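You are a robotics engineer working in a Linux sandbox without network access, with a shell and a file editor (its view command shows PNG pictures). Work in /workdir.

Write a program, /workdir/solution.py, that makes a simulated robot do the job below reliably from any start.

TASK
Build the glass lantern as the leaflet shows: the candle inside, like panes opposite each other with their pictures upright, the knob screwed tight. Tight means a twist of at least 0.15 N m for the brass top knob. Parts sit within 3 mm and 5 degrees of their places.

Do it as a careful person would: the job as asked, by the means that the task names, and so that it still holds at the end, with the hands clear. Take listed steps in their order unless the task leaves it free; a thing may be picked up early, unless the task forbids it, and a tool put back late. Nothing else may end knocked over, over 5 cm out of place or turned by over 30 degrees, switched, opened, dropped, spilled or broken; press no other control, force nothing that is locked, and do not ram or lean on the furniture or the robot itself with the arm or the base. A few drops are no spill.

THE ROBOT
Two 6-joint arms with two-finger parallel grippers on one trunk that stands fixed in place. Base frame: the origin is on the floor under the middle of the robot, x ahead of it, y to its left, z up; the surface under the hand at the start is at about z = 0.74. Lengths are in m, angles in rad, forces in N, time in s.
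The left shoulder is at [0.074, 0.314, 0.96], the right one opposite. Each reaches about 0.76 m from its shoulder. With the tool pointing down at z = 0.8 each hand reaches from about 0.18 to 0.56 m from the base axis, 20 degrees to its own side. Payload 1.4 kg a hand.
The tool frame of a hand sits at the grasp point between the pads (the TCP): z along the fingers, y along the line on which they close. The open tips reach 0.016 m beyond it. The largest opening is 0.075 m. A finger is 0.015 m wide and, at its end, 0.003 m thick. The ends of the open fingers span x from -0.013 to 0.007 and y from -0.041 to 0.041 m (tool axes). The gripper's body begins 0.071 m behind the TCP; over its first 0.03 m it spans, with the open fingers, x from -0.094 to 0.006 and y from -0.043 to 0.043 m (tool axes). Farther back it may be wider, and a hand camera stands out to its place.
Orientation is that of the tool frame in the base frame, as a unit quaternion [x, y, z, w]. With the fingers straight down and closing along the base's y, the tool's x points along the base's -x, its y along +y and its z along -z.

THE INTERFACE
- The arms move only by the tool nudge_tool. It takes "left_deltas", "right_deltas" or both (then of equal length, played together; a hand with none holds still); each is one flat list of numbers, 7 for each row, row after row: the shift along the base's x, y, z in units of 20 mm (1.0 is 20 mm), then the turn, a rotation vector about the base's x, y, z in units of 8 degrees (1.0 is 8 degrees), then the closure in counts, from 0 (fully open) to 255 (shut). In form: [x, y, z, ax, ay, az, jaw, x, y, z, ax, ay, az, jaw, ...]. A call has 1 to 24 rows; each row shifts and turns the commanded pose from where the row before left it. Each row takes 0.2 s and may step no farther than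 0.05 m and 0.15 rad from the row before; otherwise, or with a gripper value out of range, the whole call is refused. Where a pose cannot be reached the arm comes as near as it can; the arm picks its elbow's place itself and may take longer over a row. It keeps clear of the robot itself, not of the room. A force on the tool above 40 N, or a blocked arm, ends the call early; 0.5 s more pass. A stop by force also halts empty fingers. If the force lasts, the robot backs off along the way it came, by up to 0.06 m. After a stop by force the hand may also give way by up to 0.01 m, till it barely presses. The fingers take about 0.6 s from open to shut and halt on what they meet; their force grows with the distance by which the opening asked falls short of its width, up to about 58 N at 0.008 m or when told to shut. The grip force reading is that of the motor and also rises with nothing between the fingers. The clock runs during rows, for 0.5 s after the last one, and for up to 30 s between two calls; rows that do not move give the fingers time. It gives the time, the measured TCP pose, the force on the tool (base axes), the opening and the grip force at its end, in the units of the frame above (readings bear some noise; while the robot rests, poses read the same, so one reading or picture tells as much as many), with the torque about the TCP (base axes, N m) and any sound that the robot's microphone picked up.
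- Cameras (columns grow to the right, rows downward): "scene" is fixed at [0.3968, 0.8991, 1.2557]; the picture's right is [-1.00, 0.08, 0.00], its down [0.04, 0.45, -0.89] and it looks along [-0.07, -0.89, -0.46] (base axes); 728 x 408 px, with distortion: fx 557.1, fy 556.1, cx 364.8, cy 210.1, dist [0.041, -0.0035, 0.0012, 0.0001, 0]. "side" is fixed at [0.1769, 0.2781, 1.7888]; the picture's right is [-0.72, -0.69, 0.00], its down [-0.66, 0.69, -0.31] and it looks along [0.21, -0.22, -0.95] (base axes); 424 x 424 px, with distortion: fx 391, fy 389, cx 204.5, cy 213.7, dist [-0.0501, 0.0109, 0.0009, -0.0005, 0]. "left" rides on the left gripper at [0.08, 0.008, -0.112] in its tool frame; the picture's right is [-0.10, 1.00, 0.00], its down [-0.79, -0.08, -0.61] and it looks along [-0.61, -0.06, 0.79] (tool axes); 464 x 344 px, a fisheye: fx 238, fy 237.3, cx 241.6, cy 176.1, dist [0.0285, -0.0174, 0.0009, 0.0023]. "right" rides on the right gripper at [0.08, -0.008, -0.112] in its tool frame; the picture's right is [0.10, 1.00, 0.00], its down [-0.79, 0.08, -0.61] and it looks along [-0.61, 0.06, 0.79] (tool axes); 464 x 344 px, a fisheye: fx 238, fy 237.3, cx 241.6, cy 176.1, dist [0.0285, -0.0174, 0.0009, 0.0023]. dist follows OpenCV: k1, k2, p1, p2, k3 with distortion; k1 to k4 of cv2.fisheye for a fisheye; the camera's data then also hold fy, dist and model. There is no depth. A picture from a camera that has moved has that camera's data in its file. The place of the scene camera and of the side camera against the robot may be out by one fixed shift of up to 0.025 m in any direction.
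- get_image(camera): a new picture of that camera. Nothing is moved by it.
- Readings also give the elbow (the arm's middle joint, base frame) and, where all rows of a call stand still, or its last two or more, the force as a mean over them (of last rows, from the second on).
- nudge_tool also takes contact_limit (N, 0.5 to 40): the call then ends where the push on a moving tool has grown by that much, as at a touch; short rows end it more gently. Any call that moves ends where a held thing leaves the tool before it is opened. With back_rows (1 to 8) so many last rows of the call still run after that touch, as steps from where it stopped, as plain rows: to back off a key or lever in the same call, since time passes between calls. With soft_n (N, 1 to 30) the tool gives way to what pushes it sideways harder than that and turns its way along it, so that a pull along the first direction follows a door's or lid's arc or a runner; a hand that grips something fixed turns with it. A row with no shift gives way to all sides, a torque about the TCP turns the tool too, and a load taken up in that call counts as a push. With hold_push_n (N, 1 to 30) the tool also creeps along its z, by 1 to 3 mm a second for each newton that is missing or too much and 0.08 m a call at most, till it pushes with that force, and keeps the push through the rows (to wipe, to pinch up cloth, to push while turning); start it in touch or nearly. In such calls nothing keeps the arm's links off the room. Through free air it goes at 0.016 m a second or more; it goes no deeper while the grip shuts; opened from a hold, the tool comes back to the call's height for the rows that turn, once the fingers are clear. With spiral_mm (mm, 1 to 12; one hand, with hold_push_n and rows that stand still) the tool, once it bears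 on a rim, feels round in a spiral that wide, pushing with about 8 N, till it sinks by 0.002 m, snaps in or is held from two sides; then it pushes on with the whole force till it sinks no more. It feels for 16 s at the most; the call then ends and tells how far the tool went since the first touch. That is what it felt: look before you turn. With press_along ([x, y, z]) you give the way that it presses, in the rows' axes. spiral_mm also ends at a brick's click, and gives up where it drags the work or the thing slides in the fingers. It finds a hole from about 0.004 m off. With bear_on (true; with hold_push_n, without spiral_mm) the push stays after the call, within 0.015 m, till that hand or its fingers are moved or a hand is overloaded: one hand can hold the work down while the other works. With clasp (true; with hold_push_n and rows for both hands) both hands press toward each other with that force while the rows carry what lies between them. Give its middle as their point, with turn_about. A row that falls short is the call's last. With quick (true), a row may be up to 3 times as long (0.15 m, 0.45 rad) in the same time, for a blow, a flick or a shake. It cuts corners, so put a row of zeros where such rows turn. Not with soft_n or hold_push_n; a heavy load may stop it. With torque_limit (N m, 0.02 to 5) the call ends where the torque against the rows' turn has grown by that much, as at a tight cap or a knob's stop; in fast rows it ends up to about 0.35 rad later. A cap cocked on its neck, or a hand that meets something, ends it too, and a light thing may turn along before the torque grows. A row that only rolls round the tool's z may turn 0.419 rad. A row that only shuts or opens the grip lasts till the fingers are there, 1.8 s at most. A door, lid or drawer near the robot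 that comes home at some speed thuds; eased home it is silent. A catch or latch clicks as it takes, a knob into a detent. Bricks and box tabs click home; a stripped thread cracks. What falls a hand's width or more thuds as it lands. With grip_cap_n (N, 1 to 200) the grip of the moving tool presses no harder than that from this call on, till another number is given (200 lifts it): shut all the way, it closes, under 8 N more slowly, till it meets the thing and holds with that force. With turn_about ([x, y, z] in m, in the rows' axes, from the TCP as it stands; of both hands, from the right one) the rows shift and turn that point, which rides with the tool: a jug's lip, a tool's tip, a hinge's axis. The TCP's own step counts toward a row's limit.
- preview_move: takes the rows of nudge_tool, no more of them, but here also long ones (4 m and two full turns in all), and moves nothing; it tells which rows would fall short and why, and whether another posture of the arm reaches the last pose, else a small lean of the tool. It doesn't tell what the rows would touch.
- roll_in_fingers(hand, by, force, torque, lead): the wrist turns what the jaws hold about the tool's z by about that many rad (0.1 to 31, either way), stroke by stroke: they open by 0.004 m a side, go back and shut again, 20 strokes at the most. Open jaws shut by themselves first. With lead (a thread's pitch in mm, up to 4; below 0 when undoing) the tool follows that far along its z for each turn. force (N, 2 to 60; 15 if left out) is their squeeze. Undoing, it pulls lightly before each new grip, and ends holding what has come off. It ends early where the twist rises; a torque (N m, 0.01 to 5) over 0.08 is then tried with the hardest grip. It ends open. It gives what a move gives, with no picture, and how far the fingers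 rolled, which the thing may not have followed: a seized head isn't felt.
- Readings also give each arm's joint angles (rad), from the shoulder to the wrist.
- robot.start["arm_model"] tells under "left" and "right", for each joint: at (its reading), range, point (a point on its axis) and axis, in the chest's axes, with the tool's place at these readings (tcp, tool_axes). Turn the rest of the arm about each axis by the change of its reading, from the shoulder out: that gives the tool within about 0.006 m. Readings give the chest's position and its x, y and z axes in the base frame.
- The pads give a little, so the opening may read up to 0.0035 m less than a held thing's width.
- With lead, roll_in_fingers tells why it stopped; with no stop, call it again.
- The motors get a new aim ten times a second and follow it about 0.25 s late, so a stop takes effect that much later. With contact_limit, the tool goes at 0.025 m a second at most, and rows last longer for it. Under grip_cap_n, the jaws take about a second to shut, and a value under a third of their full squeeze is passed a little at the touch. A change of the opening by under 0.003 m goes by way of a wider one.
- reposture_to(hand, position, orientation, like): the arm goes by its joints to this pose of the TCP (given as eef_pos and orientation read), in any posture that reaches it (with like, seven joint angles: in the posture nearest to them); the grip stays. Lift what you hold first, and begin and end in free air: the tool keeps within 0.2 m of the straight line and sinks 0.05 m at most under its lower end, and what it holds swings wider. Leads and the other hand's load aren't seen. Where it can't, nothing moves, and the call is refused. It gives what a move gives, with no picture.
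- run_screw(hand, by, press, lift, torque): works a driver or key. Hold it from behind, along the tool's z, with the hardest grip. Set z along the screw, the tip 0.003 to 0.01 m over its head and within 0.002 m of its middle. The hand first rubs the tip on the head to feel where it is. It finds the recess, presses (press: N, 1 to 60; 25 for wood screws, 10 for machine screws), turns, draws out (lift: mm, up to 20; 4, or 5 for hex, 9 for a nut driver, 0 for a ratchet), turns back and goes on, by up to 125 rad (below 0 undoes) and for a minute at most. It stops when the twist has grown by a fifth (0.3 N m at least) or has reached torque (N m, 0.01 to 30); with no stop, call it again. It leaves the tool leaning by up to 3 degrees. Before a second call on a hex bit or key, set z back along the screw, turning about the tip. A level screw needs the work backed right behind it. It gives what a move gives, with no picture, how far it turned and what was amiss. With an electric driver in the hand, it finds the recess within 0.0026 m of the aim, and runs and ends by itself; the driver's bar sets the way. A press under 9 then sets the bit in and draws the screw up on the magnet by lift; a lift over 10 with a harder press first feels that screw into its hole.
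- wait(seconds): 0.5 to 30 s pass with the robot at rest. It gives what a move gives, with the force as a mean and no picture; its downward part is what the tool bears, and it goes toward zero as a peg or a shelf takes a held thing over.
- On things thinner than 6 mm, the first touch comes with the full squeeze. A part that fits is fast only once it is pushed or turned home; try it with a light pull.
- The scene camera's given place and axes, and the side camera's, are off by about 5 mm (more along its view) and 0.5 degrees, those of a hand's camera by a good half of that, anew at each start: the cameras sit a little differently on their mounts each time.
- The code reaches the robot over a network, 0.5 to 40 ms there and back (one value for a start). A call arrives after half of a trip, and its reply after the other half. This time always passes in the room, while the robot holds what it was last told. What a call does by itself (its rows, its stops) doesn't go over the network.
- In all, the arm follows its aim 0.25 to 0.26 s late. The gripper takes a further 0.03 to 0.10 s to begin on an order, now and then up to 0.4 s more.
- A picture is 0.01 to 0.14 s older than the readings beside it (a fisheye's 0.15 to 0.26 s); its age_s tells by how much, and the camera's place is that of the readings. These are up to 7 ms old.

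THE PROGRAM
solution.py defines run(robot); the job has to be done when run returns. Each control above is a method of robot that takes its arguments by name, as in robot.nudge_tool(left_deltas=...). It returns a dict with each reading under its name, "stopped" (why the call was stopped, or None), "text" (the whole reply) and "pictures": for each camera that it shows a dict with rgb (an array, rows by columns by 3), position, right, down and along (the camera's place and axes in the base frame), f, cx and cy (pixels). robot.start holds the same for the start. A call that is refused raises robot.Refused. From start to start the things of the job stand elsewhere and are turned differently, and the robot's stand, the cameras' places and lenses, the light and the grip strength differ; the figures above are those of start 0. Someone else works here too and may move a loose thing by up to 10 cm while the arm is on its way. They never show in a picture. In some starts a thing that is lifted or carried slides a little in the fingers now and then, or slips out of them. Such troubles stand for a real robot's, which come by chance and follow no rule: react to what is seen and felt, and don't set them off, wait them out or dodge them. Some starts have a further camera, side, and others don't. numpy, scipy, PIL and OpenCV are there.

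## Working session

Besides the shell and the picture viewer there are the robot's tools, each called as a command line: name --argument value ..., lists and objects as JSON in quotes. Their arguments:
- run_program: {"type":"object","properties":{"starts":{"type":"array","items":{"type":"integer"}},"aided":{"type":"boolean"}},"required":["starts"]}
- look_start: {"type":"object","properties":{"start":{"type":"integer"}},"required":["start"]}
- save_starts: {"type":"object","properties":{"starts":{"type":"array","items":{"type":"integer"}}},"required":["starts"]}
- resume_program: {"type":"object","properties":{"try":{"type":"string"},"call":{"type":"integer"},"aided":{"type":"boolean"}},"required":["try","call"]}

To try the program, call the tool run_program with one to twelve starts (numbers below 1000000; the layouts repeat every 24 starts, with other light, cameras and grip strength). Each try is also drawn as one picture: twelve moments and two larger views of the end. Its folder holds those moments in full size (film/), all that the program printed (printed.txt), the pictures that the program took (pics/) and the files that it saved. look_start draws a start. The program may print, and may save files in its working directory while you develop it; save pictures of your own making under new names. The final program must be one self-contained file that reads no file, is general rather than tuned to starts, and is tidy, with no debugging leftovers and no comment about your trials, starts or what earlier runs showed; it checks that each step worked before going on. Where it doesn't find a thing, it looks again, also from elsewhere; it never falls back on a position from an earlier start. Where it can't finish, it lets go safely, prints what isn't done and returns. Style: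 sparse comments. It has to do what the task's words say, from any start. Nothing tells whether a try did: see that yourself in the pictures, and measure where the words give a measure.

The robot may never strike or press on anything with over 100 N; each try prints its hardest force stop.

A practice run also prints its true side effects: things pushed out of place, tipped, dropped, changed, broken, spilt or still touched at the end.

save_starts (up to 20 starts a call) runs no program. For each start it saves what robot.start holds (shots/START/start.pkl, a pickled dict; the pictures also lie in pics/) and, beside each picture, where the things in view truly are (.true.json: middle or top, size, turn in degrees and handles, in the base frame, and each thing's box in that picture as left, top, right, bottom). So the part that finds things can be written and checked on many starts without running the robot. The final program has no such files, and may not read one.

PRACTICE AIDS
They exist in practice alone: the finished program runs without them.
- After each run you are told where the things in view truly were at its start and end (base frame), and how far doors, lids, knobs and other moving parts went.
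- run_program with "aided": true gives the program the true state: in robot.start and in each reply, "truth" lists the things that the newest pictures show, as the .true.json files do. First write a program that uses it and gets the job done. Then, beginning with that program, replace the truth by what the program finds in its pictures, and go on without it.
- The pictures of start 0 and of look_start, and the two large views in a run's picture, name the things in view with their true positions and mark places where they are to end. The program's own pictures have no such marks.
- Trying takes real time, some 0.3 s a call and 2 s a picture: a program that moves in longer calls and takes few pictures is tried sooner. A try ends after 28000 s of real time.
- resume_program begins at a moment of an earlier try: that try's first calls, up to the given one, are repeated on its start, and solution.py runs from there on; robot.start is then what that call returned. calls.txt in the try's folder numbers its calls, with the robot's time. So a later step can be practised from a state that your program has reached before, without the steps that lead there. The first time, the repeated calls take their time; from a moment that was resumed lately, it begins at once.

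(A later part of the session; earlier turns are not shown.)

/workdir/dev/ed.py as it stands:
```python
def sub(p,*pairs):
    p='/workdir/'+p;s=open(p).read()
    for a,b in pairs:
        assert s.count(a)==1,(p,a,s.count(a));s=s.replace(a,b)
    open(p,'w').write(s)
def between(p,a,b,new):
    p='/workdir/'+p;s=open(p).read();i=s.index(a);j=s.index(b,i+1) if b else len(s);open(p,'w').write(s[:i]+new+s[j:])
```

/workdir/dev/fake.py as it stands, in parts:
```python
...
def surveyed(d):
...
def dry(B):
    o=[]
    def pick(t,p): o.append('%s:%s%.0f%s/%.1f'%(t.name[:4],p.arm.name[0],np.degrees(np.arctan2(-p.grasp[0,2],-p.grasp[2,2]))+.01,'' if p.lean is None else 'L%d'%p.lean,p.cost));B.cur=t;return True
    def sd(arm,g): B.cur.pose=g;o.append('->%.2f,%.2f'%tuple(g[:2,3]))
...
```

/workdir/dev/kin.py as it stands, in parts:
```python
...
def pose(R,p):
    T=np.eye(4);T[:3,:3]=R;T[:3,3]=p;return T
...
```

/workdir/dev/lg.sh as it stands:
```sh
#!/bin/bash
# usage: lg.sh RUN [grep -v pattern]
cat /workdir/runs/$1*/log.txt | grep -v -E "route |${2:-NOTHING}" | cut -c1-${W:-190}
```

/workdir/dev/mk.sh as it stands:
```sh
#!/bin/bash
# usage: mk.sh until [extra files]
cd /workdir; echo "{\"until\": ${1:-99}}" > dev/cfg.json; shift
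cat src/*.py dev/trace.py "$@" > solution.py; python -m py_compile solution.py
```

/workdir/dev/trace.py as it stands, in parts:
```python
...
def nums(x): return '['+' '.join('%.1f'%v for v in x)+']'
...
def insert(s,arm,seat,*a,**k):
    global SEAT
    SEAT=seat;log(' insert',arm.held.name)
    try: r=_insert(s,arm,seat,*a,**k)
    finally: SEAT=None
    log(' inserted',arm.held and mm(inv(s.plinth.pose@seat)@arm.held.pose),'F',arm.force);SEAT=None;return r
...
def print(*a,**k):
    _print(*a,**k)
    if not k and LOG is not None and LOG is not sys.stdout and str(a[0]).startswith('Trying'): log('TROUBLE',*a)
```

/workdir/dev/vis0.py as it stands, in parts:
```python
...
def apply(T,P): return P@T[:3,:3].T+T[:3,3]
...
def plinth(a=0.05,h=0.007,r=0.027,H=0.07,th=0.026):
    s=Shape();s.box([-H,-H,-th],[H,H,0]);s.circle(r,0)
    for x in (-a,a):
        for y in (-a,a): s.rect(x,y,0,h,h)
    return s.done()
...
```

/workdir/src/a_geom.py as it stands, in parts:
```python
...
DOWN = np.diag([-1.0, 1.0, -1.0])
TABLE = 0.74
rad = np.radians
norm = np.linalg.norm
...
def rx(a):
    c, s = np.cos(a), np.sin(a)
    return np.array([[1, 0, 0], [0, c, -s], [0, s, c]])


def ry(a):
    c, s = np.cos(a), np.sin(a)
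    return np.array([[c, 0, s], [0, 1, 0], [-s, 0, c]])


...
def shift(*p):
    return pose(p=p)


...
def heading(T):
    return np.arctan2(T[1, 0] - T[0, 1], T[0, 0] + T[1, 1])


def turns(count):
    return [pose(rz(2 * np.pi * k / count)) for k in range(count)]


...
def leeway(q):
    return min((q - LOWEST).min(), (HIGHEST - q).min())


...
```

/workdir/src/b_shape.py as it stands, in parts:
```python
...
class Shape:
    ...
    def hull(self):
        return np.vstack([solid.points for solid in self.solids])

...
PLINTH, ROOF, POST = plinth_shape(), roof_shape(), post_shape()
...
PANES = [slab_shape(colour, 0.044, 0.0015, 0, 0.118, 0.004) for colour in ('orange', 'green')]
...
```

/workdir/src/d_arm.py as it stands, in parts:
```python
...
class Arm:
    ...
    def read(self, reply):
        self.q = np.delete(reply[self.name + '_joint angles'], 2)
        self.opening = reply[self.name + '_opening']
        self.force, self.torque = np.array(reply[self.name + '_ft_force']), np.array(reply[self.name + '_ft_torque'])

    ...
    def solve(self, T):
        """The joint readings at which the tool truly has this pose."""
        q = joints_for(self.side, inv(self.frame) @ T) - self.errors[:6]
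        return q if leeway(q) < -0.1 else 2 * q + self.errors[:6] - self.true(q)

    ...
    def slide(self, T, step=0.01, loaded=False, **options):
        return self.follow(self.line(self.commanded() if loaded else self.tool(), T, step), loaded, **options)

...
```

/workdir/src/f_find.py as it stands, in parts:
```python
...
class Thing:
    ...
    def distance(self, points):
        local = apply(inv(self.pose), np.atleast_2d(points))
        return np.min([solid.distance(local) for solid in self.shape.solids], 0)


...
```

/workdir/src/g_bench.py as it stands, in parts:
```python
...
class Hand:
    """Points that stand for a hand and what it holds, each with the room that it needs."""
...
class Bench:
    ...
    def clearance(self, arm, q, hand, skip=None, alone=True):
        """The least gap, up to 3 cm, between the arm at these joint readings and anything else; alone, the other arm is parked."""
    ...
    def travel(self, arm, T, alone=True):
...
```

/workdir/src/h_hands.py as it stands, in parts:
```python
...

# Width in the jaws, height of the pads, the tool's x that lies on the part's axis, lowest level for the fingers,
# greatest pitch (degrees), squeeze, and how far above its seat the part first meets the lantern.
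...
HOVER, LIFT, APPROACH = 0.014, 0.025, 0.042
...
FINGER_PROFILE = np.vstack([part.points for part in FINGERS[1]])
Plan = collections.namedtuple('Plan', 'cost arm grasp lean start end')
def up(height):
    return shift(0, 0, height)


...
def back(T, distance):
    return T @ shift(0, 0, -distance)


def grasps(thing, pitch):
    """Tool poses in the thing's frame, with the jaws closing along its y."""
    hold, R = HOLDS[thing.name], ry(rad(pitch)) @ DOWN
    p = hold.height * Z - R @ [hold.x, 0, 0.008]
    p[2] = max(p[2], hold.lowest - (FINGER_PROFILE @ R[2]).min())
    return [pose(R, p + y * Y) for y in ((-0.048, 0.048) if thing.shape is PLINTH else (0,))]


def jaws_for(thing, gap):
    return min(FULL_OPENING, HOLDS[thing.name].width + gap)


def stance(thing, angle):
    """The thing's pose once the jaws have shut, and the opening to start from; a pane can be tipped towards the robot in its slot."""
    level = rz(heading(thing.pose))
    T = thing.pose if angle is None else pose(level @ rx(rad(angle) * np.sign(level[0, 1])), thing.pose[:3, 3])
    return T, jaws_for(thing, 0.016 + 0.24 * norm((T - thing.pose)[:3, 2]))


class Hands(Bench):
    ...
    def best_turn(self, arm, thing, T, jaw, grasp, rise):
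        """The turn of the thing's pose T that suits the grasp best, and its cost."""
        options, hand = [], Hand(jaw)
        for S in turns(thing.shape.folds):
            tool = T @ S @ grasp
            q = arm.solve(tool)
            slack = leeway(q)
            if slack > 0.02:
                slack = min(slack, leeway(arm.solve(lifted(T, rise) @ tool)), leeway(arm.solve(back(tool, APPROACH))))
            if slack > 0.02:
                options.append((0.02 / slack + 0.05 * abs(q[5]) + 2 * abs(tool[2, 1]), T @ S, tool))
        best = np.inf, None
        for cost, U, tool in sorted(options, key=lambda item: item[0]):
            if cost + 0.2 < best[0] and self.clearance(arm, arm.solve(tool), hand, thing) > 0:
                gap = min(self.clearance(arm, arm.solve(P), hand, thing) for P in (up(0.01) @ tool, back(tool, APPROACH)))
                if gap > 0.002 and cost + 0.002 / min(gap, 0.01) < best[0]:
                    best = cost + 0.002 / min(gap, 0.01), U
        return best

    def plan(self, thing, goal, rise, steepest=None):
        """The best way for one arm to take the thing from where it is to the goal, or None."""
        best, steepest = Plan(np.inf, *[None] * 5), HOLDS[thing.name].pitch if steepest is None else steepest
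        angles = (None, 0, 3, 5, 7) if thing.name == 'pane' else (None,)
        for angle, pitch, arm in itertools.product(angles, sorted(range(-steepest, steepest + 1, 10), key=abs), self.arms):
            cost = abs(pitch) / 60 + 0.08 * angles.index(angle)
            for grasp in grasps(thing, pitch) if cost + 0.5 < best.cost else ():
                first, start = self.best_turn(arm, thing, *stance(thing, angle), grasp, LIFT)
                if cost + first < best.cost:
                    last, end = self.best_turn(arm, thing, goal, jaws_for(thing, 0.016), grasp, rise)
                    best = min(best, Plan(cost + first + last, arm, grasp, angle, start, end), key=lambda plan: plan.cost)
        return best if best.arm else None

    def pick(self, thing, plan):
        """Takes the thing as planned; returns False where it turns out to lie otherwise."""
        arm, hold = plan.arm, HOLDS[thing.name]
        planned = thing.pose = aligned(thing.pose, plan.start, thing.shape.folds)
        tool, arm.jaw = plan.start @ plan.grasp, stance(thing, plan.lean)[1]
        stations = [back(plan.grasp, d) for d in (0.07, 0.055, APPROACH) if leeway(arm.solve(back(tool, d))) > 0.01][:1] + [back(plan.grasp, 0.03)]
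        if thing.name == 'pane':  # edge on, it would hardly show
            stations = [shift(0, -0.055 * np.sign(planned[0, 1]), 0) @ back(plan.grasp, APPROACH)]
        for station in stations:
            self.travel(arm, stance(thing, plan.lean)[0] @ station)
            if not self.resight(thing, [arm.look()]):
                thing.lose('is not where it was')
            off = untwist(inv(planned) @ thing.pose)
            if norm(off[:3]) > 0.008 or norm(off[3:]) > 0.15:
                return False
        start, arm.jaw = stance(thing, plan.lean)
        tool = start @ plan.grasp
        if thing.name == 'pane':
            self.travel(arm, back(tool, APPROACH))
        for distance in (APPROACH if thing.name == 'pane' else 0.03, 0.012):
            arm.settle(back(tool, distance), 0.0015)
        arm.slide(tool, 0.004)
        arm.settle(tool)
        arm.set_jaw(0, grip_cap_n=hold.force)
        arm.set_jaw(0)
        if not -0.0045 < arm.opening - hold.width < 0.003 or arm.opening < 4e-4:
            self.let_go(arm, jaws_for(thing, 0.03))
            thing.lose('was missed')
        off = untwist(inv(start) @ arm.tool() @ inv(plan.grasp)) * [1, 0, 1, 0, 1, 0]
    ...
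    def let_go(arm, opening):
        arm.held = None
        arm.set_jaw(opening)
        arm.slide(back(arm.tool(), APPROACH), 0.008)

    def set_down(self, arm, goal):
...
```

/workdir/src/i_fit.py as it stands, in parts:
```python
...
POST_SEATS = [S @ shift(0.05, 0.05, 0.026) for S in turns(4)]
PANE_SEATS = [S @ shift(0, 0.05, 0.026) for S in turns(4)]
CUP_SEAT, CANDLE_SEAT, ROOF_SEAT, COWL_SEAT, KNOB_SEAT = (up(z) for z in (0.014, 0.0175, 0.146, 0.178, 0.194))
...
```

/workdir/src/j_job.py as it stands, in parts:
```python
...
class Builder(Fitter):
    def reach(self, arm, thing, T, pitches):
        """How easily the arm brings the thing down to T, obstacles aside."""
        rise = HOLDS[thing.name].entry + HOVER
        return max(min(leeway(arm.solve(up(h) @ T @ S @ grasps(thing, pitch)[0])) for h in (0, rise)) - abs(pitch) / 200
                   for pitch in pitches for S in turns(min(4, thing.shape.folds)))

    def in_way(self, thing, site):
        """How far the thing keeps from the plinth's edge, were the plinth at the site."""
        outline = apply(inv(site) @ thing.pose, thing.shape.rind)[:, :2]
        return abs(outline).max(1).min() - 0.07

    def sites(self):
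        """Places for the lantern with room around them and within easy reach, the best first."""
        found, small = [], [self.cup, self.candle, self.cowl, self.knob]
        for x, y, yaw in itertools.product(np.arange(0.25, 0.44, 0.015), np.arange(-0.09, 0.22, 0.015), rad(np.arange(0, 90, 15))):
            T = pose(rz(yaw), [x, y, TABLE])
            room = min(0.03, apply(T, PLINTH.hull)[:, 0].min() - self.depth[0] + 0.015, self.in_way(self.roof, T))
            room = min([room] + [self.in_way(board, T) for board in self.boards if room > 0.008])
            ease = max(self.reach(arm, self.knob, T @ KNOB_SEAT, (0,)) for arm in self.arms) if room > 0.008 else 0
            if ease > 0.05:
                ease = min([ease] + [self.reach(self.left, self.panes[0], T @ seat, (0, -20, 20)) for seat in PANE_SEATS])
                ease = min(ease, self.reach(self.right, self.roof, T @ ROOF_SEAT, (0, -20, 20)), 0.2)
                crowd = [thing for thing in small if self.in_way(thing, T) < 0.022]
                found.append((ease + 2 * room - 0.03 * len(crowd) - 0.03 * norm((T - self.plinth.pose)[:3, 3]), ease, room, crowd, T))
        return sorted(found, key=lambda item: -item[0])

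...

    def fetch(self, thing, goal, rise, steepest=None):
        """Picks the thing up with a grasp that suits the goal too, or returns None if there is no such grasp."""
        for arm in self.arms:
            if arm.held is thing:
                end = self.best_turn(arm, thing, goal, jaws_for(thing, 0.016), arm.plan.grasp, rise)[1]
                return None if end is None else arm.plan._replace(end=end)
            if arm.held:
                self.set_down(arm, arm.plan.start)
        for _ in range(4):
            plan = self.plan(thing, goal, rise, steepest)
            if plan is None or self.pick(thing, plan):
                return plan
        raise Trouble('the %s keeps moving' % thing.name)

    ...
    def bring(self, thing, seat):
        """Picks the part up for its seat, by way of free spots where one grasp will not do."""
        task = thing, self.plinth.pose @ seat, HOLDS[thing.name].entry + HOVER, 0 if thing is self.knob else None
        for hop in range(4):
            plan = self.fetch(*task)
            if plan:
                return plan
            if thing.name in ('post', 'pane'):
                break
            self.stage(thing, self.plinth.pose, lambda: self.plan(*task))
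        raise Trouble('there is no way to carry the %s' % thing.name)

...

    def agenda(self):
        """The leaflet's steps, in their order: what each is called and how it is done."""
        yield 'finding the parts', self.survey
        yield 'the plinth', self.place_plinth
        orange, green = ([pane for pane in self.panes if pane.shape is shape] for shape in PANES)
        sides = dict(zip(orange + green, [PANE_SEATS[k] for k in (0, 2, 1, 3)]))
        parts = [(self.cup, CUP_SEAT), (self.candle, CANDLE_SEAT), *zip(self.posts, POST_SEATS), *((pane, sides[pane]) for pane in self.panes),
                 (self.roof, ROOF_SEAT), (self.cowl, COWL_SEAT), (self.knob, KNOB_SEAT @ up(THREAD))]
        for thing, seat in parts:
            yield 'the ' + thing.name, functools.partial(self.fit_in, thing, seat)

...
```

```bash
cd /workdir; cat > dev/x3.py <<'E'
import sys;sys.argv[0]='x'
exec(open('/workdir/dev/fake.py').read())
B=surveyed('29');t=B.cup;a=B.left
for p in range(-50,51,10):
    g=grasps(t,p)[0];o=[]
    for S in turns(24):
        tool=t.pose@S@g;l=min(leeway(a.solve(x)) for x in(tool,up(LIFT)@tool,back(tool,APPROACH)))
        if l>.02: o.append((B.clearance(a,a.solve(tool),Hand(jaws_for(t,.016)),t)*1e3,min(B.clearance(a,a.solve(x),Hand(jaws_for(t,.016)),t) for x in(up(.01)@tool,back(tool,APPROACH)))*1e3,l))
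    if o: print('  ',p,len(o),'%.1f %.1f %.2f'%max(o))
for d in('25','31'):
    B=surveyed(d);S=B.sites();print(d,len(S),[('%.2f %.2f %.3f'%x[:3],[t.name for t in x[3]],nums(x[-1][:2,3]*1e3),round(np.degrees(heading(x[-1])))) for x in S[:5]])
    B.plinth.pose=S[0][-1]
    for t,s in list(zip(B.posts,POST_SEATS))+[(B.cup,CUP_SEAT),(B.candle,CANDLE_SEAT)]: t.seat=s;t.pose=B.plinth.pose@s
    t=B.panes[0];a=B.left
    for seat in PANE_SEATS:
        o=[]
        for p in range(-40,41,10):
            g=grasps(t,p)[0];best=[]
            for U in turns(2):
                tool=B.plinth.pose@seat@U@g;best.append((min(leeway(a.solve(x)) for x in(tool,up(.145)@tool)),B.clearance(a,a.solve(tool),Hand(.019),t)*1e3))
            o.append('%d:%.2f/%.0f'%(p,*max(best)))
        print('  ',*o)
E
OMP_NUM_THREADS=1 python dev/x3.py
```

```text
   -50 6 8.9 18.9 0.58
   -40 4 13.0 23.0 0.07
25 14 [('-0.07 -0.09 0.011', [], '[370.0 60.0]', 75), ('-0.08 -0.10 0.011', [], '[370.0 45.0]', 75), ('-0.10 -0.12 0.011', [], '[370.0 30.0]', 75), ('-0.14 -0.16 0.010', [], '[385.0 60.0]', 75), ('-0.28 -0.30 0.030', ['cup'], '[400.0 -90.0]', 0)]
   -40:0.32/0 -30:0.26/1 -20:0.19/1 -10:0.10/5 0:0.03/6 10:0.13/3 20:0.21/3 30:0.28/1 40:0.34/1
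   -40:0.60/0 -30:0.59/1 -20:0.34/1 -10:0.08/5 0:-0.25/6 10:-0.53/3 20:-0.53/2 30:-0.52/0 40:-0.53/0
   -40:0.12/0 -30:0.04/1 -20:-0.06/1 -10:-0.20/5 0:-0.26/6 10:-0.11/3 20:0.01/3 30:0.09/1 40:0.17/1
   -40:0.51/0 -30:0.68/1 -20:0.43/1 -10:0.18/5 0:-0.08/6 10:-0.41/3 20:-0.69/3 30:-0.78/0 40:-0.79/0
31 252 [('0.04 0.02 0.015', [], '[310.0 15.0]', 0), ('0.03 0.00 0.015', [], '[325.0 15.0]', 0), ('0.01 -0.04 0.029', [], '[325.0 0.0]', 0), ('0.00 -0.02 0.017', [], '[310.0 0.0]', 0), ('-0.01 -0.07 0.029', [], '[340.0 0.0]', 0)]
   -40:0.56/-2 -30:0.46/1 -20:0.28/1 -10:0.11/5 0:-0.07/6 10:-0.24/2 20:-0.19/2 30:-0.16/0 40:-0.15/-7
   -40:0.57/0 -30:0.48/1 -20:0.30/1 -10:0.11/5 0:-0.08/6 10:-0.29/3 20:-0.34/2 30:-0.31/0 40:-0.31/0
   -40:0.40/-2 -30:0.30/1 -20:0.12/1 -10:-0.09/5 0:-0.20/5 10:-0.07/3 20:-0.03/3 30:0.00/-3 40:0.01/-19
   -40:0.52/0 -30:0.33/1 -20:0.14/1 -10:-0.07/5 0:-0.24/5 10:-0.19/2 20:-0.15/2 30:-0.13/0 40:-0.13/0
```

```bash
cd /workdir; cat > dev/x3.py <<'E'
import sys;sys.argv[0]='x'
exec(open('/workdir/dev/fake.py').read())
P=[Thing('post',POST,shift(x,y,0)) for x in(-.05,.05) for y in(0,-.1)];pane=Thing('pane',PANES[0],np.eye(4))
H=[Hand(j) for j in(.003,.015)]
for p in range(-50,41,10):
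    R=ry(rad(p))@DOWN;g=grasps(pane,p)[0];c=g[:3,3]+R@[-.002,0,.008];o=[]
    for h in(.08,.09,.1,.105):
        r=[]
        for u in np.arange(-.034,.035,.002):
            T=pose(R,np.array([u,0,h])-R@[-.002,0,.008])
            r.append((min(min((t.distance(apply(M,hd.points))-hd.room[:-4]).min() for t in P[::2]) for hd,M in((H[0],T),(H[1],T),(H[0],up(.01)@T),(H[1],back(T,.02)))),u))
        b=max(r);ok=[u for c_,u in r if c_>min(b[0]-.001,.005)];o.append('h%.0f: %.1f u%.0f..%.0f'%(h*1e3,b[0]*1e3,min(ok)*1e3,max(ok)*1e3))
    print(p,'now u%.0f h%.0f |'%(c[0]*1e3,c[2]*1e3),*o,sep='  ')
E
OMP_NUM_THREADS=1 python dev/x3.py
```

```text
-50  now u-14 h73 |  h80: -4.5 u4..34  h90: -0.2 u24..30  h100: 2.7 u8..26  h105: 7.7 u12..24
-40  now u-17 h76 |  h80: 1.7 u20..26  h90: 4.5 u22..24  h100: 12.7 u4..24  h105: 14.1 u-2..24
-30  now u-19 h79 |  h80: 4.6 u12..14  h90: 11.7 u-4..16  h100: 14.6 u-8..18  h105: 16.3 u-12..22
-20  now u-21 h82 |  h80: 7.0 u-10..0  h90: 10.7 u-12..6  h100: 14.4 u-16..12  h105: 16.6 u-18..12
-10  now u-22 h86 |  h80: 4.3 u-20..-16  h90: 7.7 u-20..-8  h100: 12.5 u-22..2  h105: 14.7 u-22..6
0  now u-22 h90 |  h80: -0.2 u-32..-30  h90: 2.7 u-30..-22  h100: 8.1 u-26..-14  h105: 11.2 u-26..-2
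10  now u-22 h94 |  h80: -5.2 u-34..20  h90: -2.2 u-34..-14  h100: -0.1 u-30..-14  h105: 2.7 u-28..-16
20  now u-21 h98 |  h80: -5.4 u-34..20  h90: -4.6 u-34..18  h100: -3.4 u-34..-18  h105: -1.4 u-32..-6
30  now u-19 h101 |  h80: -5.4 u-20..18  h90: -5.4 u-34..18  h100: -4.7 u-34..18  h105: -4.1 u-20..-18
40  now u-17 h104 |  h80: -5.6 u-10..2  h90: -5.4 u-22..16  h100: -5.4 u-34..16  h105: -5.4 u-34..18
```

```bash
cd /workdir; python - <<'E'
import sys;sys.path.insert(0,'/workdir/dev')
from ed import *
between('src/h_hands.py','# Width in the jaws','IN_JAWS','''# Width in the jaws, height of the pads, lowest level for the fingers, the way along which they come and go,
# squeeze, and how far above its seat the part first meets the lantern.
Hold = collections.namedtuple('Hold', 'width height lowest approach force entry')
HOLDS = {
    'plinth': Hold(0.044, 0.02, 0.016, 0.028, 45, 0),
    'cup': Hold(0.052, 0.019, 0.0138, 0.028, 25, 0.012),
    'candle': Hold(0.0404, 0.03, 0.0235, 0.028, 15, 0.0205),
    'post': Hold(0.018, 0.1, 0, 0.042, 30, 0.011),
    'pane': Hold(0.003, 0.093, 0, 0.042, 50, 0.131),
    'roof': Hold(0.04, 0.022, 0.0145, 0.028, 45, 0.011),
    'cowl': Hold(0.056, 0.006, 0.0015, 0.024, 25, 0.026),
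    'knob': Hold(0.028, 0.0195, 0.006, 0.024, 25, 0.004),
}
PITCHES = (0, -10, 10, -20, 20, -30, 30, -40, 40, -50, 50)
HOVER, LIFT = 0.014, 0.025
''')
sub('src/h_hands.py',("""    hold, R = HOLDS[thing.name], ry(rad(pitch)) @ DOWN
    p = hold.height * Z - R @ [hold.x, 0, 0.008]
    p[2] = max(p[2], hold.lowest - (FINGER_PROFILE @ R[2]).min())
""","""    hold, R = HOLDS[thing.name], ry(rad(pitch)) @ DOWN
    p = hold.height * Z - R @ [-0.002, 0, 0.008]
    p[2] = max(p[2], hold.lowest - (FINGER_PROFILE @ R[2]).min())
    if thing.name == 'pane':  # the fingers have to fit between the posts
        return [pose(R, p - (0.022 + 0.00085 * pitch) * X)] * (-40 <= pitch <= 0)
"""),
("""        options, hand = [], Hand(jaw)
""","""        options, hand, approach = [], Hand(jaw), HOLDS[thing.name].approach
"""),
("leeway(arm.solve(back(tool, APPROACH))))","leeway(arm.solve(back(tool, approach))))"),
("for P in (up(0.01) @ tool, back(tool, APPROACH)))","for P in (up(0.01) @ tool, back(tool, approach)))"),
("def plan(self, thing, goal, rise, steepest=None):","def plan(self, thing, goal, rise, pitches=PITCHES):"),
("""        best, steepest = Plan(np.inf, *[None] * 5), HOLDS[thing.name].pitch if steepest is None else steepest
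        angles = (None, 0, 3, 5, 7) if thing.name == 'pane' else (None,)
        for angle, pitch, arm in itertools.product(angles, sorted(range(-steepest, steepest + 1, 10), key=abs), self.arms):
            cost = abs(pitch) / 60 + 0.08 * angles.index(angle)
            for grasp in grasps(thing, pitch) if cost + 0.5 < best.cost else ():
                first, start = self.best_turn(arm, thing, *stance(thing, angle), grasp, LIFT)
""","""        best, hull = Plan(np.inf, *[None] * 5), apply(thing.pose, thing.shape.hull)
        sunk = -min(0, hull[:, 2].min() - TABLE, self.boards[1].distance(hull).min())
        for angle, pitch, arm in itertools.product((0, 3, 5, 7) if thing.name == 'pane' else (0,), pitches, self.arms):
            cost, (T, jaw) = abs(pitch) / 60 + angle / 30, stance(thing, angle)
            for grasp in grasps(thing, pitch) if cost + 0.5 < best.cost else ():
                first, start = self.best_turn(arm, thing, up(sunk) @ T, jaw, grasp, LIFT)
"""),
("T = thing.pose if angle is None else pose(level @ rx(rad(angle) * np.sign(level[0, 1])), thing.pose[:3, 3])","T = pose(level @ rx(rad(angle) * np.sign(level[0, 1])), thing.pose[:3, 3]) if thing.name == 'pane' else thing.pose"),
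("""        stations = [back(plan.grasp, d) for d in (0.07, 0.055, APPROACH) if leeway(arm.solve(back(tool, d))) > 0.01][:1] + [back(plan.grasp, 0.03)]
""","""        stations = [back(plan.grasp, d) for d in (0.07, 0.055) if leeway(arm.solve(back(tool, d))) > 0.01][:1]
        stations.append(back(plan.grasp, min(0.03, hold.approach)))
"""),
("@ back(plan.grasp, APPROACH)]","@ back(plan.grasp, hold.approach)]"),
("""            self.travel(arm, back(tool, APPROACH))
        for distance in (APPROACH if thing.name == 'pane' else 0.03, 0.012):
""","""            self.travel(arm, back(tool, hold.approach))
        for distance in (hold.approach if thing.name == 'pane' else 0.024, 0.012):
"""),
("""        arm.slide(back(arm.tool(), APPROACH), 0.008)
""","""        ways = [back(arm.tool(), distance) for distance in (0.045, 0.037, 0.03, 0.022, 0.01)]
        arm.slide(next((T for T in ways if leeway(arm.solve(T)) > 0.01), ways[-1]), 0.008)
"""))
sub('src/j_job.py',("""        rise = HOLDS[thing.name].entry + HOVER
        return max(min(leeway(arm.solve(up(h) @ T @ S @ grasps(thing, pitch)[0])) for h in (0, rise)) - abs(pitch) / 200
""","""        rise = max(HOLDS[thing.name].entry + HOVER, HOLDS[thing.name].approach)
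        return max(min(leeway(arm.solve(up(h) @ T @ S @ grasps(thing, pitch)[0])) for h in (0, rise)) - abs(pitch) / 400
"""),("T @ seat, (0, -20, 20)) for seat","T @ seat, (0, -20, -40)) for seat"),
("def fetch(self, thing, goal, rise, steepest=None):","def fetch(self, thing, goal, rise, pitches=PITCHES):"),("self.plan(thing, goal, rise, steepest)","self.plan(thing, goal, rise, pitches)"),
("0 if thing is self.knob else None","(0,) if thing is self.knob else PITCHES"),
("""        orange, green = ([pane for pane in self.panes if pane.shape is shape] for shape in PANES)
        sides = dict(zip(orange + green, [PANE_SEATS[k] for k in (0, 2, 1, 3)]))
        parts = [(self.cup, CUP_SEAT), (self.candle, CANDLE_SEAT), *zip(self.posts, POST_SEATS), *((pane, sides[pane]) for pane in self.panes),
""","""        parts = [(self.cup, CUP_SEAT), (self.candle, CANDLE_SEAT), *zip(self.posts, POST_SEATS), *zip(self.panes, self.sides()),
"""),
("    def agenda(self):","""    def sides(self):
        \"\"\"The panes' seats, like ones opposite; the pane that is hardest to reach has first choice.\"\"\"
        far, things = self.panes[-1], self.things
        self.things = [thing for thing in things if thing not in self.panes]
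        plans = [self.plan(far, self.plinth.pose @ seat, HOLDS['pane'].entry + HOVER) for seat in PANE_SEATS]
        self.things, first = things, np.argmin([plan.cost if plan else np.inf for plan in plans])
        order = sorted(self.panes[::-1], key=lambda pane: pane.shape is not far.shape)
        return [PANE_SEATS[(first + (0, 2, 1, 3)[order.index(pane)]) % 4] for pane in self.panes]

    def agenda(self):"""))
sub('dev/fake.py',("'' if p.lean is None else","'' if not p.lean else"))
E
dev/mk.sh 1; (OMP_NUM_THREADS=1 python dev/fake.py 24 25 26 27 28 29 > /tmp/a.txt 2>&1 &  OMP_NUM_THREADS=1 python dev/fake.py 30 31 32 33 34 35 > /tmp/b.txt 2>&1; wait); cat /tmp/a.txt /tmp/b.txt | sed 's/post:[^ ]* //g' | cut -c1-420
```

```text
24 cup:l0/0.5 ->0.29,-0.03 plin:l0/0.6 ->0.33,0.12 cup:l0/0.5 cand:r-10/0.7 pane:l-10/0.9 pane:l-10/0.8 pane:l0/0.7 pane:l-10/0.8 roof:r-20/0.9 cowl:r-20/1.0 knob:l0/0.7 span4.3 4s
25 plin:l0/0.5 ->0.37,0.06 cup:r0/0.6 cand:r0/0.7 pane:l-40/1.6 pane:l-20/1.0 pane:l-10/1.1 pane:l-10L7/1.4 roof:r-20/0.9 cowl:r20/1.1 knob:r0/0.5 ->0.33,-0.09 knob:l0/1.1 span1.0 1s
26 plin:l0/0.5 ->0.37,0.11 cup:l0/0.5 cand:r0/0.6 pane:l-20/1.0 pane:l-10/0.9 pane:l0/0.9 pane:l-10L5/1.2 roof:r-20/0.9 cowl:r-30/1.0 knob:r0/0.6 ->0.32,-0.05 knob:l0/0.7 span3.4 2s
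27 cowl:r0/0.6 ->0.47,-0.03 plin:r0/0.5 ->0.33,-0.06 cup:r0/0.5 !!there is no spot for the candle pane:l-20/1.0 pane:l-30/1.1 pane:l-40/1.4 pane:l-20/1.0 roof:r0/0.6 cowl:r0/0.6 knob:r50/1.5 ->0.38,0.09 knob:r0/0.7 span3.9 23s
28 cup:l0/0.5 ->0.34,-0.01 plin:l0/0.5 ->0.30,0.13 cup:l0/0.5 cand:l0/0.6 pane:l-10/0.9 pane:l-10/0.9 pane:l-20/1.1 pane:l-10/0.9 roof:l-20/1.0 cowl:r-20/0.9 knob:r0/0.6 ->0.22,-0.01 knob:l0/0.8 span3.6 6s
29 plin:l0/0.5 ->0.40,0.07 cup:l-40/1.3 cand:l40/1.3 pane:l-10/0.9 pane:l-20/0.9 pane:l-30/1.3 pane:l-10L7/1.3 roof:r-20/0.9 cowl:r-30/1.0 knob:r0/0.6 ->0.33,-0.05 knob:l0/0.8 span1.5 3s
30 cup:r0/0.6 ->0.39,-0.07 plin:l0/0.6 ->0.39,0.09 cup:r0/0.6 cand:r0/0.6 pane:l-10/0.9 pane:l-20/1.0 pane:l-30/1.3 pane:l-20L7/1.5 roof:r-20/0.9 cowl:r-30/1.2 !!there is no spot for the knob 11s
31 plin:r0/0.7 ->0.33,-0.04 cup:r0/0.5 cand:r0/0.5 pane:l-20/1.0 pane:l-30/1.2 pane:l-40/1.5 pane:l-20L5/1.4 roof:r0/0.6 cowl:r0/0.6 knob:r50/2.0 ->0.48,-0.01 knob:r0/0.7 span3.8 3s
32 plin:l0/0.5 ->0.34,0.11 cup:l0/0.5 cand:l0/0.5 pane:l0/0.7 pane:l-10/0.8 pane:l-10/0.9 pane:l0/0.7 roof:l-10/0.9 cowl:r-20/0.9 knob:l0/0.7 span4.2 6s
33 plin:l0/0.5 ->0.31,0.12 cup:l0/0.5 cand:l50/2.0 pane:l0/0.8 pane:l-10/0.8 pane:l0/0.7 pane:l0/0.7 roof:r-20/0.9 cowl:r-30/1.0 knob:r0/0.7 ->0.23,-0.01 knob:l0/0.6 span4.3 6s
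34 plin:l0/0.5 ->0.33,0.13 cup:r0/0.6 cand:l0/0.5 pane:l-10/0.9 pane:l-10/0.8 pane:l0/0.8 pane:l-10/0.9 roof:r-20/1.0 cowl:r-30/1.0 knob:r-20/0.9 ->0.28,-0.01 knob:l0/0.6 span4.3 4s
35 plin:l0/0.5 ->0.33,0.12 cup:r0/0.6 cand:r0/0.7 pane:l0/0.8 pane:l-10/0.9 pane:l-10/0.8 pane:l0/0.8 roof:r-20/0.9 cowl:r-20/0.9 knob:r10/0.9 ->0.27,-0.03 knob:l0/0.6 span4.3 4s
```

```bash
cd /workdir; python - <<'E'
import sys;sys.path.insert(0,'/workdir/dev')
from ed import *
sub('src/j_job.py',("""            ease = max(self.reach(arm, self.knob, T @ KNOB_SEAT, (0,)) for arm in self.arms) if room > 0.008 else 0
            if ease > 0.05:
                ease = min([ease] + [self.reach(self.left, self.panes[0], T @ seat, (0, -20, -40)) for seat in PANE_SEATS])
                ease = min(ease, self.reach(self.right, self.roof, T @ ROOF_SEAT, (0, -20, 20)), 0.2)
                crowd = [thing for thing in small if self.in_way(thing, T) < 0.022]
                found.append((ease + 2 * room - 0.03 * len(crowd) - 0.03 * norm((T - self.plinth.pose)[:3, 3]), ease, room, crowd, T))
""","""            if room > 0.008 and self.stroke(x, y):
                ease = min(self.reach(self.left, self.panes[0], T @ seat, (0, -20, -40)) for seat in PANE_SEATS)
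                ease = min(ease, self.reach(self.right, self.roof, T @ ROOF_SEAT, (0, -20, 20)), 0.2) + 0.04 * min(self.stroke(x, y), 3.5)
                crowd = [thing for thing in small if self.in_way(thing, T) < 0.022]
                found.append((ease + 2 * room - 0.03 * len(crowd) - 0.03 * norm((T - self.plinth.pose)[:3, 3]), ease, room, crowd, T))
"""),("    def in_way(self","""    def stroke(self, x, y):
        \"\"\"How far a hand could turn above the knob of a lantern that stood here.\"\"\"
        above, grasp = shift(x, y, TABLE + HOLDS['knob'].approach) @ KNOB_SEAT, grasps(self.knob, 0)[0]
        return max(sum(leeway(arm.solve(above @ S @ grasp)) > 0.04 for S in turns(12)) for arm in self.arms) * np.pi / 6

    def in_way(self"""),("found, small = [], [self.cup, self.candle, self.cowl, self.knob]","found, small, stroke = [], [self.cup, self.candle, self.cowl, self.knob], functools.cache(self.stroke)"),
("room > 0.008 and self.stroke(x, y):","room > 0.008 and stroke(x, y):"),("min(self.stroke(x, y), 3.5)","min(stroke(x, y), 3.5)"))
E
dev/mk.sh 99; (OMP_NUM_THREADS=1 python dev/fake.py 25 26 > /tmp/a.txt 2>&1 &  OMP_NUM_THREADS=1 python dev/fake.py 29 31 > /tmp/b.txt 2>&1; wait); cat /tmp/a.txt /tmp/b.txt | sed 's/post:[^ ]* //g' | cut -c1-420
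```

```text
25 plin:l0/0.5 ->0.36,0.06 cup:r0/0.6 cand:r0/0.7 pane:l-20/1.1 pane:l-20/1.0 pane:l-10/1.0 pane:l-10L7/1.4 roof:r-20/0.9 cowl:r20/1.0 knob:r0/0.5 ->0.33,-0.09 knob:l0/0.9 span1.4 2s
26 plin:l0/0.5 ->0.37,0.09 cup:l0/0.5 cand:r0/0.6 pane:l-20/1.0 pane:l-10/0.9 pane:l-10/0.9 pane:l-10L5/1.2 roof:r-20/0.9 cowl:r-20/0.9 knob:r0/0.6 ->0.32,-0.05 knob:l0/0.7 span3.1 3s
29 plin:l0/0.5 ->0.37,0.07 cup:l-40/1.3 cand:l40/1.3 pane:l-20/1.0 pane:l-20/0.9 pane:l-10/0.8 pane:l-10L7/1.3 roof:r-20/0.9 cowl:r-20/0.9 knob:r0/0.5 ->0.33,-0.07 knob:l0/0.7 span3.2 4s
31 plin:r0/0.7 ->0.34,-0.03 cup:r0/0.5 cand:r0/0.5 pane:l-20/1.0 pane:l-30/1.2 pane:l-40/1.4 pane:l-20L5/1.4 roof:r0/0.6 cowl:r0/0.6 knob:r50/2.0 ->0.28,-0.17 knob:r0/0.7 span3.3 3s
```

run_program --starts '[38]' --aided true

```text
start 38: the program ran to its end; ended at 588 s after 585 calls; force stops 0; side effects: lantern cup is still touched; picture: runs/021_start38/film.png
truly, at the start (base frame, m): lantern plinth middle [0.409, 0.011, 0.753], turned 71.0 degrees; grooved post middle [0.352, 0.29, 0.818], turned -90.0 degrees; grooved post middle [0.416, 0.29, 0.818], turned -90.0 degrees; grooved post middle [0.48, 0.29, 0.818], turned -90.0 degrees; grooved post middle [0.544, 0.29, 0.818], turned -90.0 degrees; sand dollar pane middle [0.419, 0.41, 0.805], turned -90.0 degrees; starfish pane middle [0.355, 0.41, 0.805], turned -90.0 degrees; starfish pane middle [0.483, 0.41, 0.805], turned -90.0 degrees; sand dollar pane middle [0.547, 0.41, 0.805], turned -90.0 degrees; brass candle cup middle [0.512, -0.373, 0.758], turned -178.0 degrees; stub candle middle [0.543, -0.053, 0.758], turned -34.0 degrees; lantern roof middle [0.567, -0.173, 0.781], turned 180.0 degrees; copper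 cowl middle [0.353, -0.16, 0.76], turned 85.0 degrees; brass top knob middle [0.429, -0.289, 0.766], turned -64.0 degrees; pane board middle [0.448, 0.37, 0.749], turned -90.0 degrees; roof board middle [0.448, -0.23, 0.746], turned -90.0 degrees
truly, at the end (base frame, m): lantern plinth middle [0.326, 0.105, 0.753], turned 90.0 degrees; grooved post middle [0.352, 0.29, 0.818], turned -90.0 degrees; grooved post middle [0.416, 0.29, 0.818], turned -90.0 degrees; grooved post middle [0.48, 0.29, 0.818], turned -90.0 degrees; grooved post middle [0.544, 0.29, 0.818], turned -90.0 degrees; sand dollar pane middle [0.419, 0.41, 0.805], turned -90.0 degrees; starfish pane middle [0.355, 0.41, 0.805], turned -90.0 degrees; starfish pane middle [0.483, 0.41, 0.805], turned -90.0 degrees; sand dollar pane middle [0.547, 0.41, 0.805], turned -90.0 degrees; brass candle cup middle [0.321, 0.103, 0.783], turned -103.0 degrees; stub candle middle [0.543, -0.053, 0.758], turned -34.0 degrees; lantern roof middle [0.567, -0.173, 0.781], turned 180.0 degrees; copper cowl middle [0.353, -0.16, 0.76], turned 85.0 degrees; brass top knob middle [0.429, -0.289, 0.766], turned -64.0 degrees; pane board middle [0.448, 0.37, 0.749], turned -90.0 degrees; roof board middle [0.448, -0.23, 0.746], turned -90.0 degrees
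Trying again: the plinth is not where it was.
Trying again: the cup would not go in.
Trying again: the cup would not go in.
Trying again: the cup would not go in.
Trying again: the cup would not go in.
FAILED 2 Trouble('the cup would not go in')
```

```bash
cd /workdir; W=200 dev/lg.sh 021 "work|slide|held|resight .* True|turn True" | tail -100
```

```text
34   locate cup True 16 err[-1.9 0.4 2.0] t17/15 0.4s
34   locate candle True 16 err[-1.8 -0.4 2.0] t86/0 0.9s
34   locate cowl True 16 err[-0.4 -0.8 0.0] t1/0 0.3s
34   locate knob True 16 err[-1.2 -0.6 1.2] t1/0 0.7s
52 STEP 0 finding the parts done; resume at call 51 clock 101 cpu 11
52 plinth err[-31.3 -68.4 0.0] t0/0; roof err[-1.1 0.6 0.5] t0/0; cup err[1.5 -0.8 -1.5] t13/15; candle err[-0.3 -0.7 2.1] t1/0; cowl err[1.1 0.3 -1.0] t2/0; knob err[1.3 -0.1 0.9] t3/0;
52  sites 246 [('0.40 0.34 0.030', [], '[325.0 105.0 740.0][0.0 0.0 0.0]')] 2.2s
52  pick plinth left cost 0.52 pitch -0 lean 0
57   resight plinth False m0.25 f0.48 n304 err[-31.3 -68.4 0.0] t0/0 0.1s
57 TROUBLE Trying again: the plinth is not where it was.
63   resight plinth False m0.22 f0.45 n888 err[-31.3 -68.4 0.0] t0/0 0.1s
63   locate plinth True 3 err[1.2 -1.4 -1.4] t1/0 0.4s
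68  sites 247 [('0.40 0.34 0.030', [], '[325.0 105.0 740.0][0.0 0.0 0.0]')] 2.1s
68  pick plinth left cost 0.51 pitch -0 lean 0
91   set down at [325.0 105.0 740.0]
103 STEP 1 the plinth done; resume at call 102 clock 200 cpu 8
103  pick cup right cost 0.64 pitch -0 lean 0
114  insert cup
238 TROUBLE Trying again: the cup would not go in.
238  insert cup
322 TROUBLE Trying again: the cup would not go in.
322  insert cup
419 TROUBLE Trying again: the cup would not go in.
419  insert cup
482 TROUBLE Trying again: the cup would not go in.
482  insert cup
585 Traceback (most recent call last):
  File "solution.py", line 1804, in run
    t0=time.process_time();B.persist(step);f=os.path.abspath('state%d.pkl'%(k+1))
                           ~~~~~~~~~^^^^^^
  File "solution.py", line 1647, in persist
    return step()
  File "solution.py", line 1614, in fit_in
    self.insert(arm, seat)
    ~~~~~~~~~~~^^^^^^^^^^^
  File "solution.py", line 1757, in insert
    try: r=_insert(s,arm,seat,*a,**k)
           ~~~~~~~^^^^^^^^^^^^^^^^^^^
  File "solution.py", line 1450, in insert
    raise Trouble('the %s would not go in' % thing.name)
<run_path>.Trouble: the cup would not go in
```

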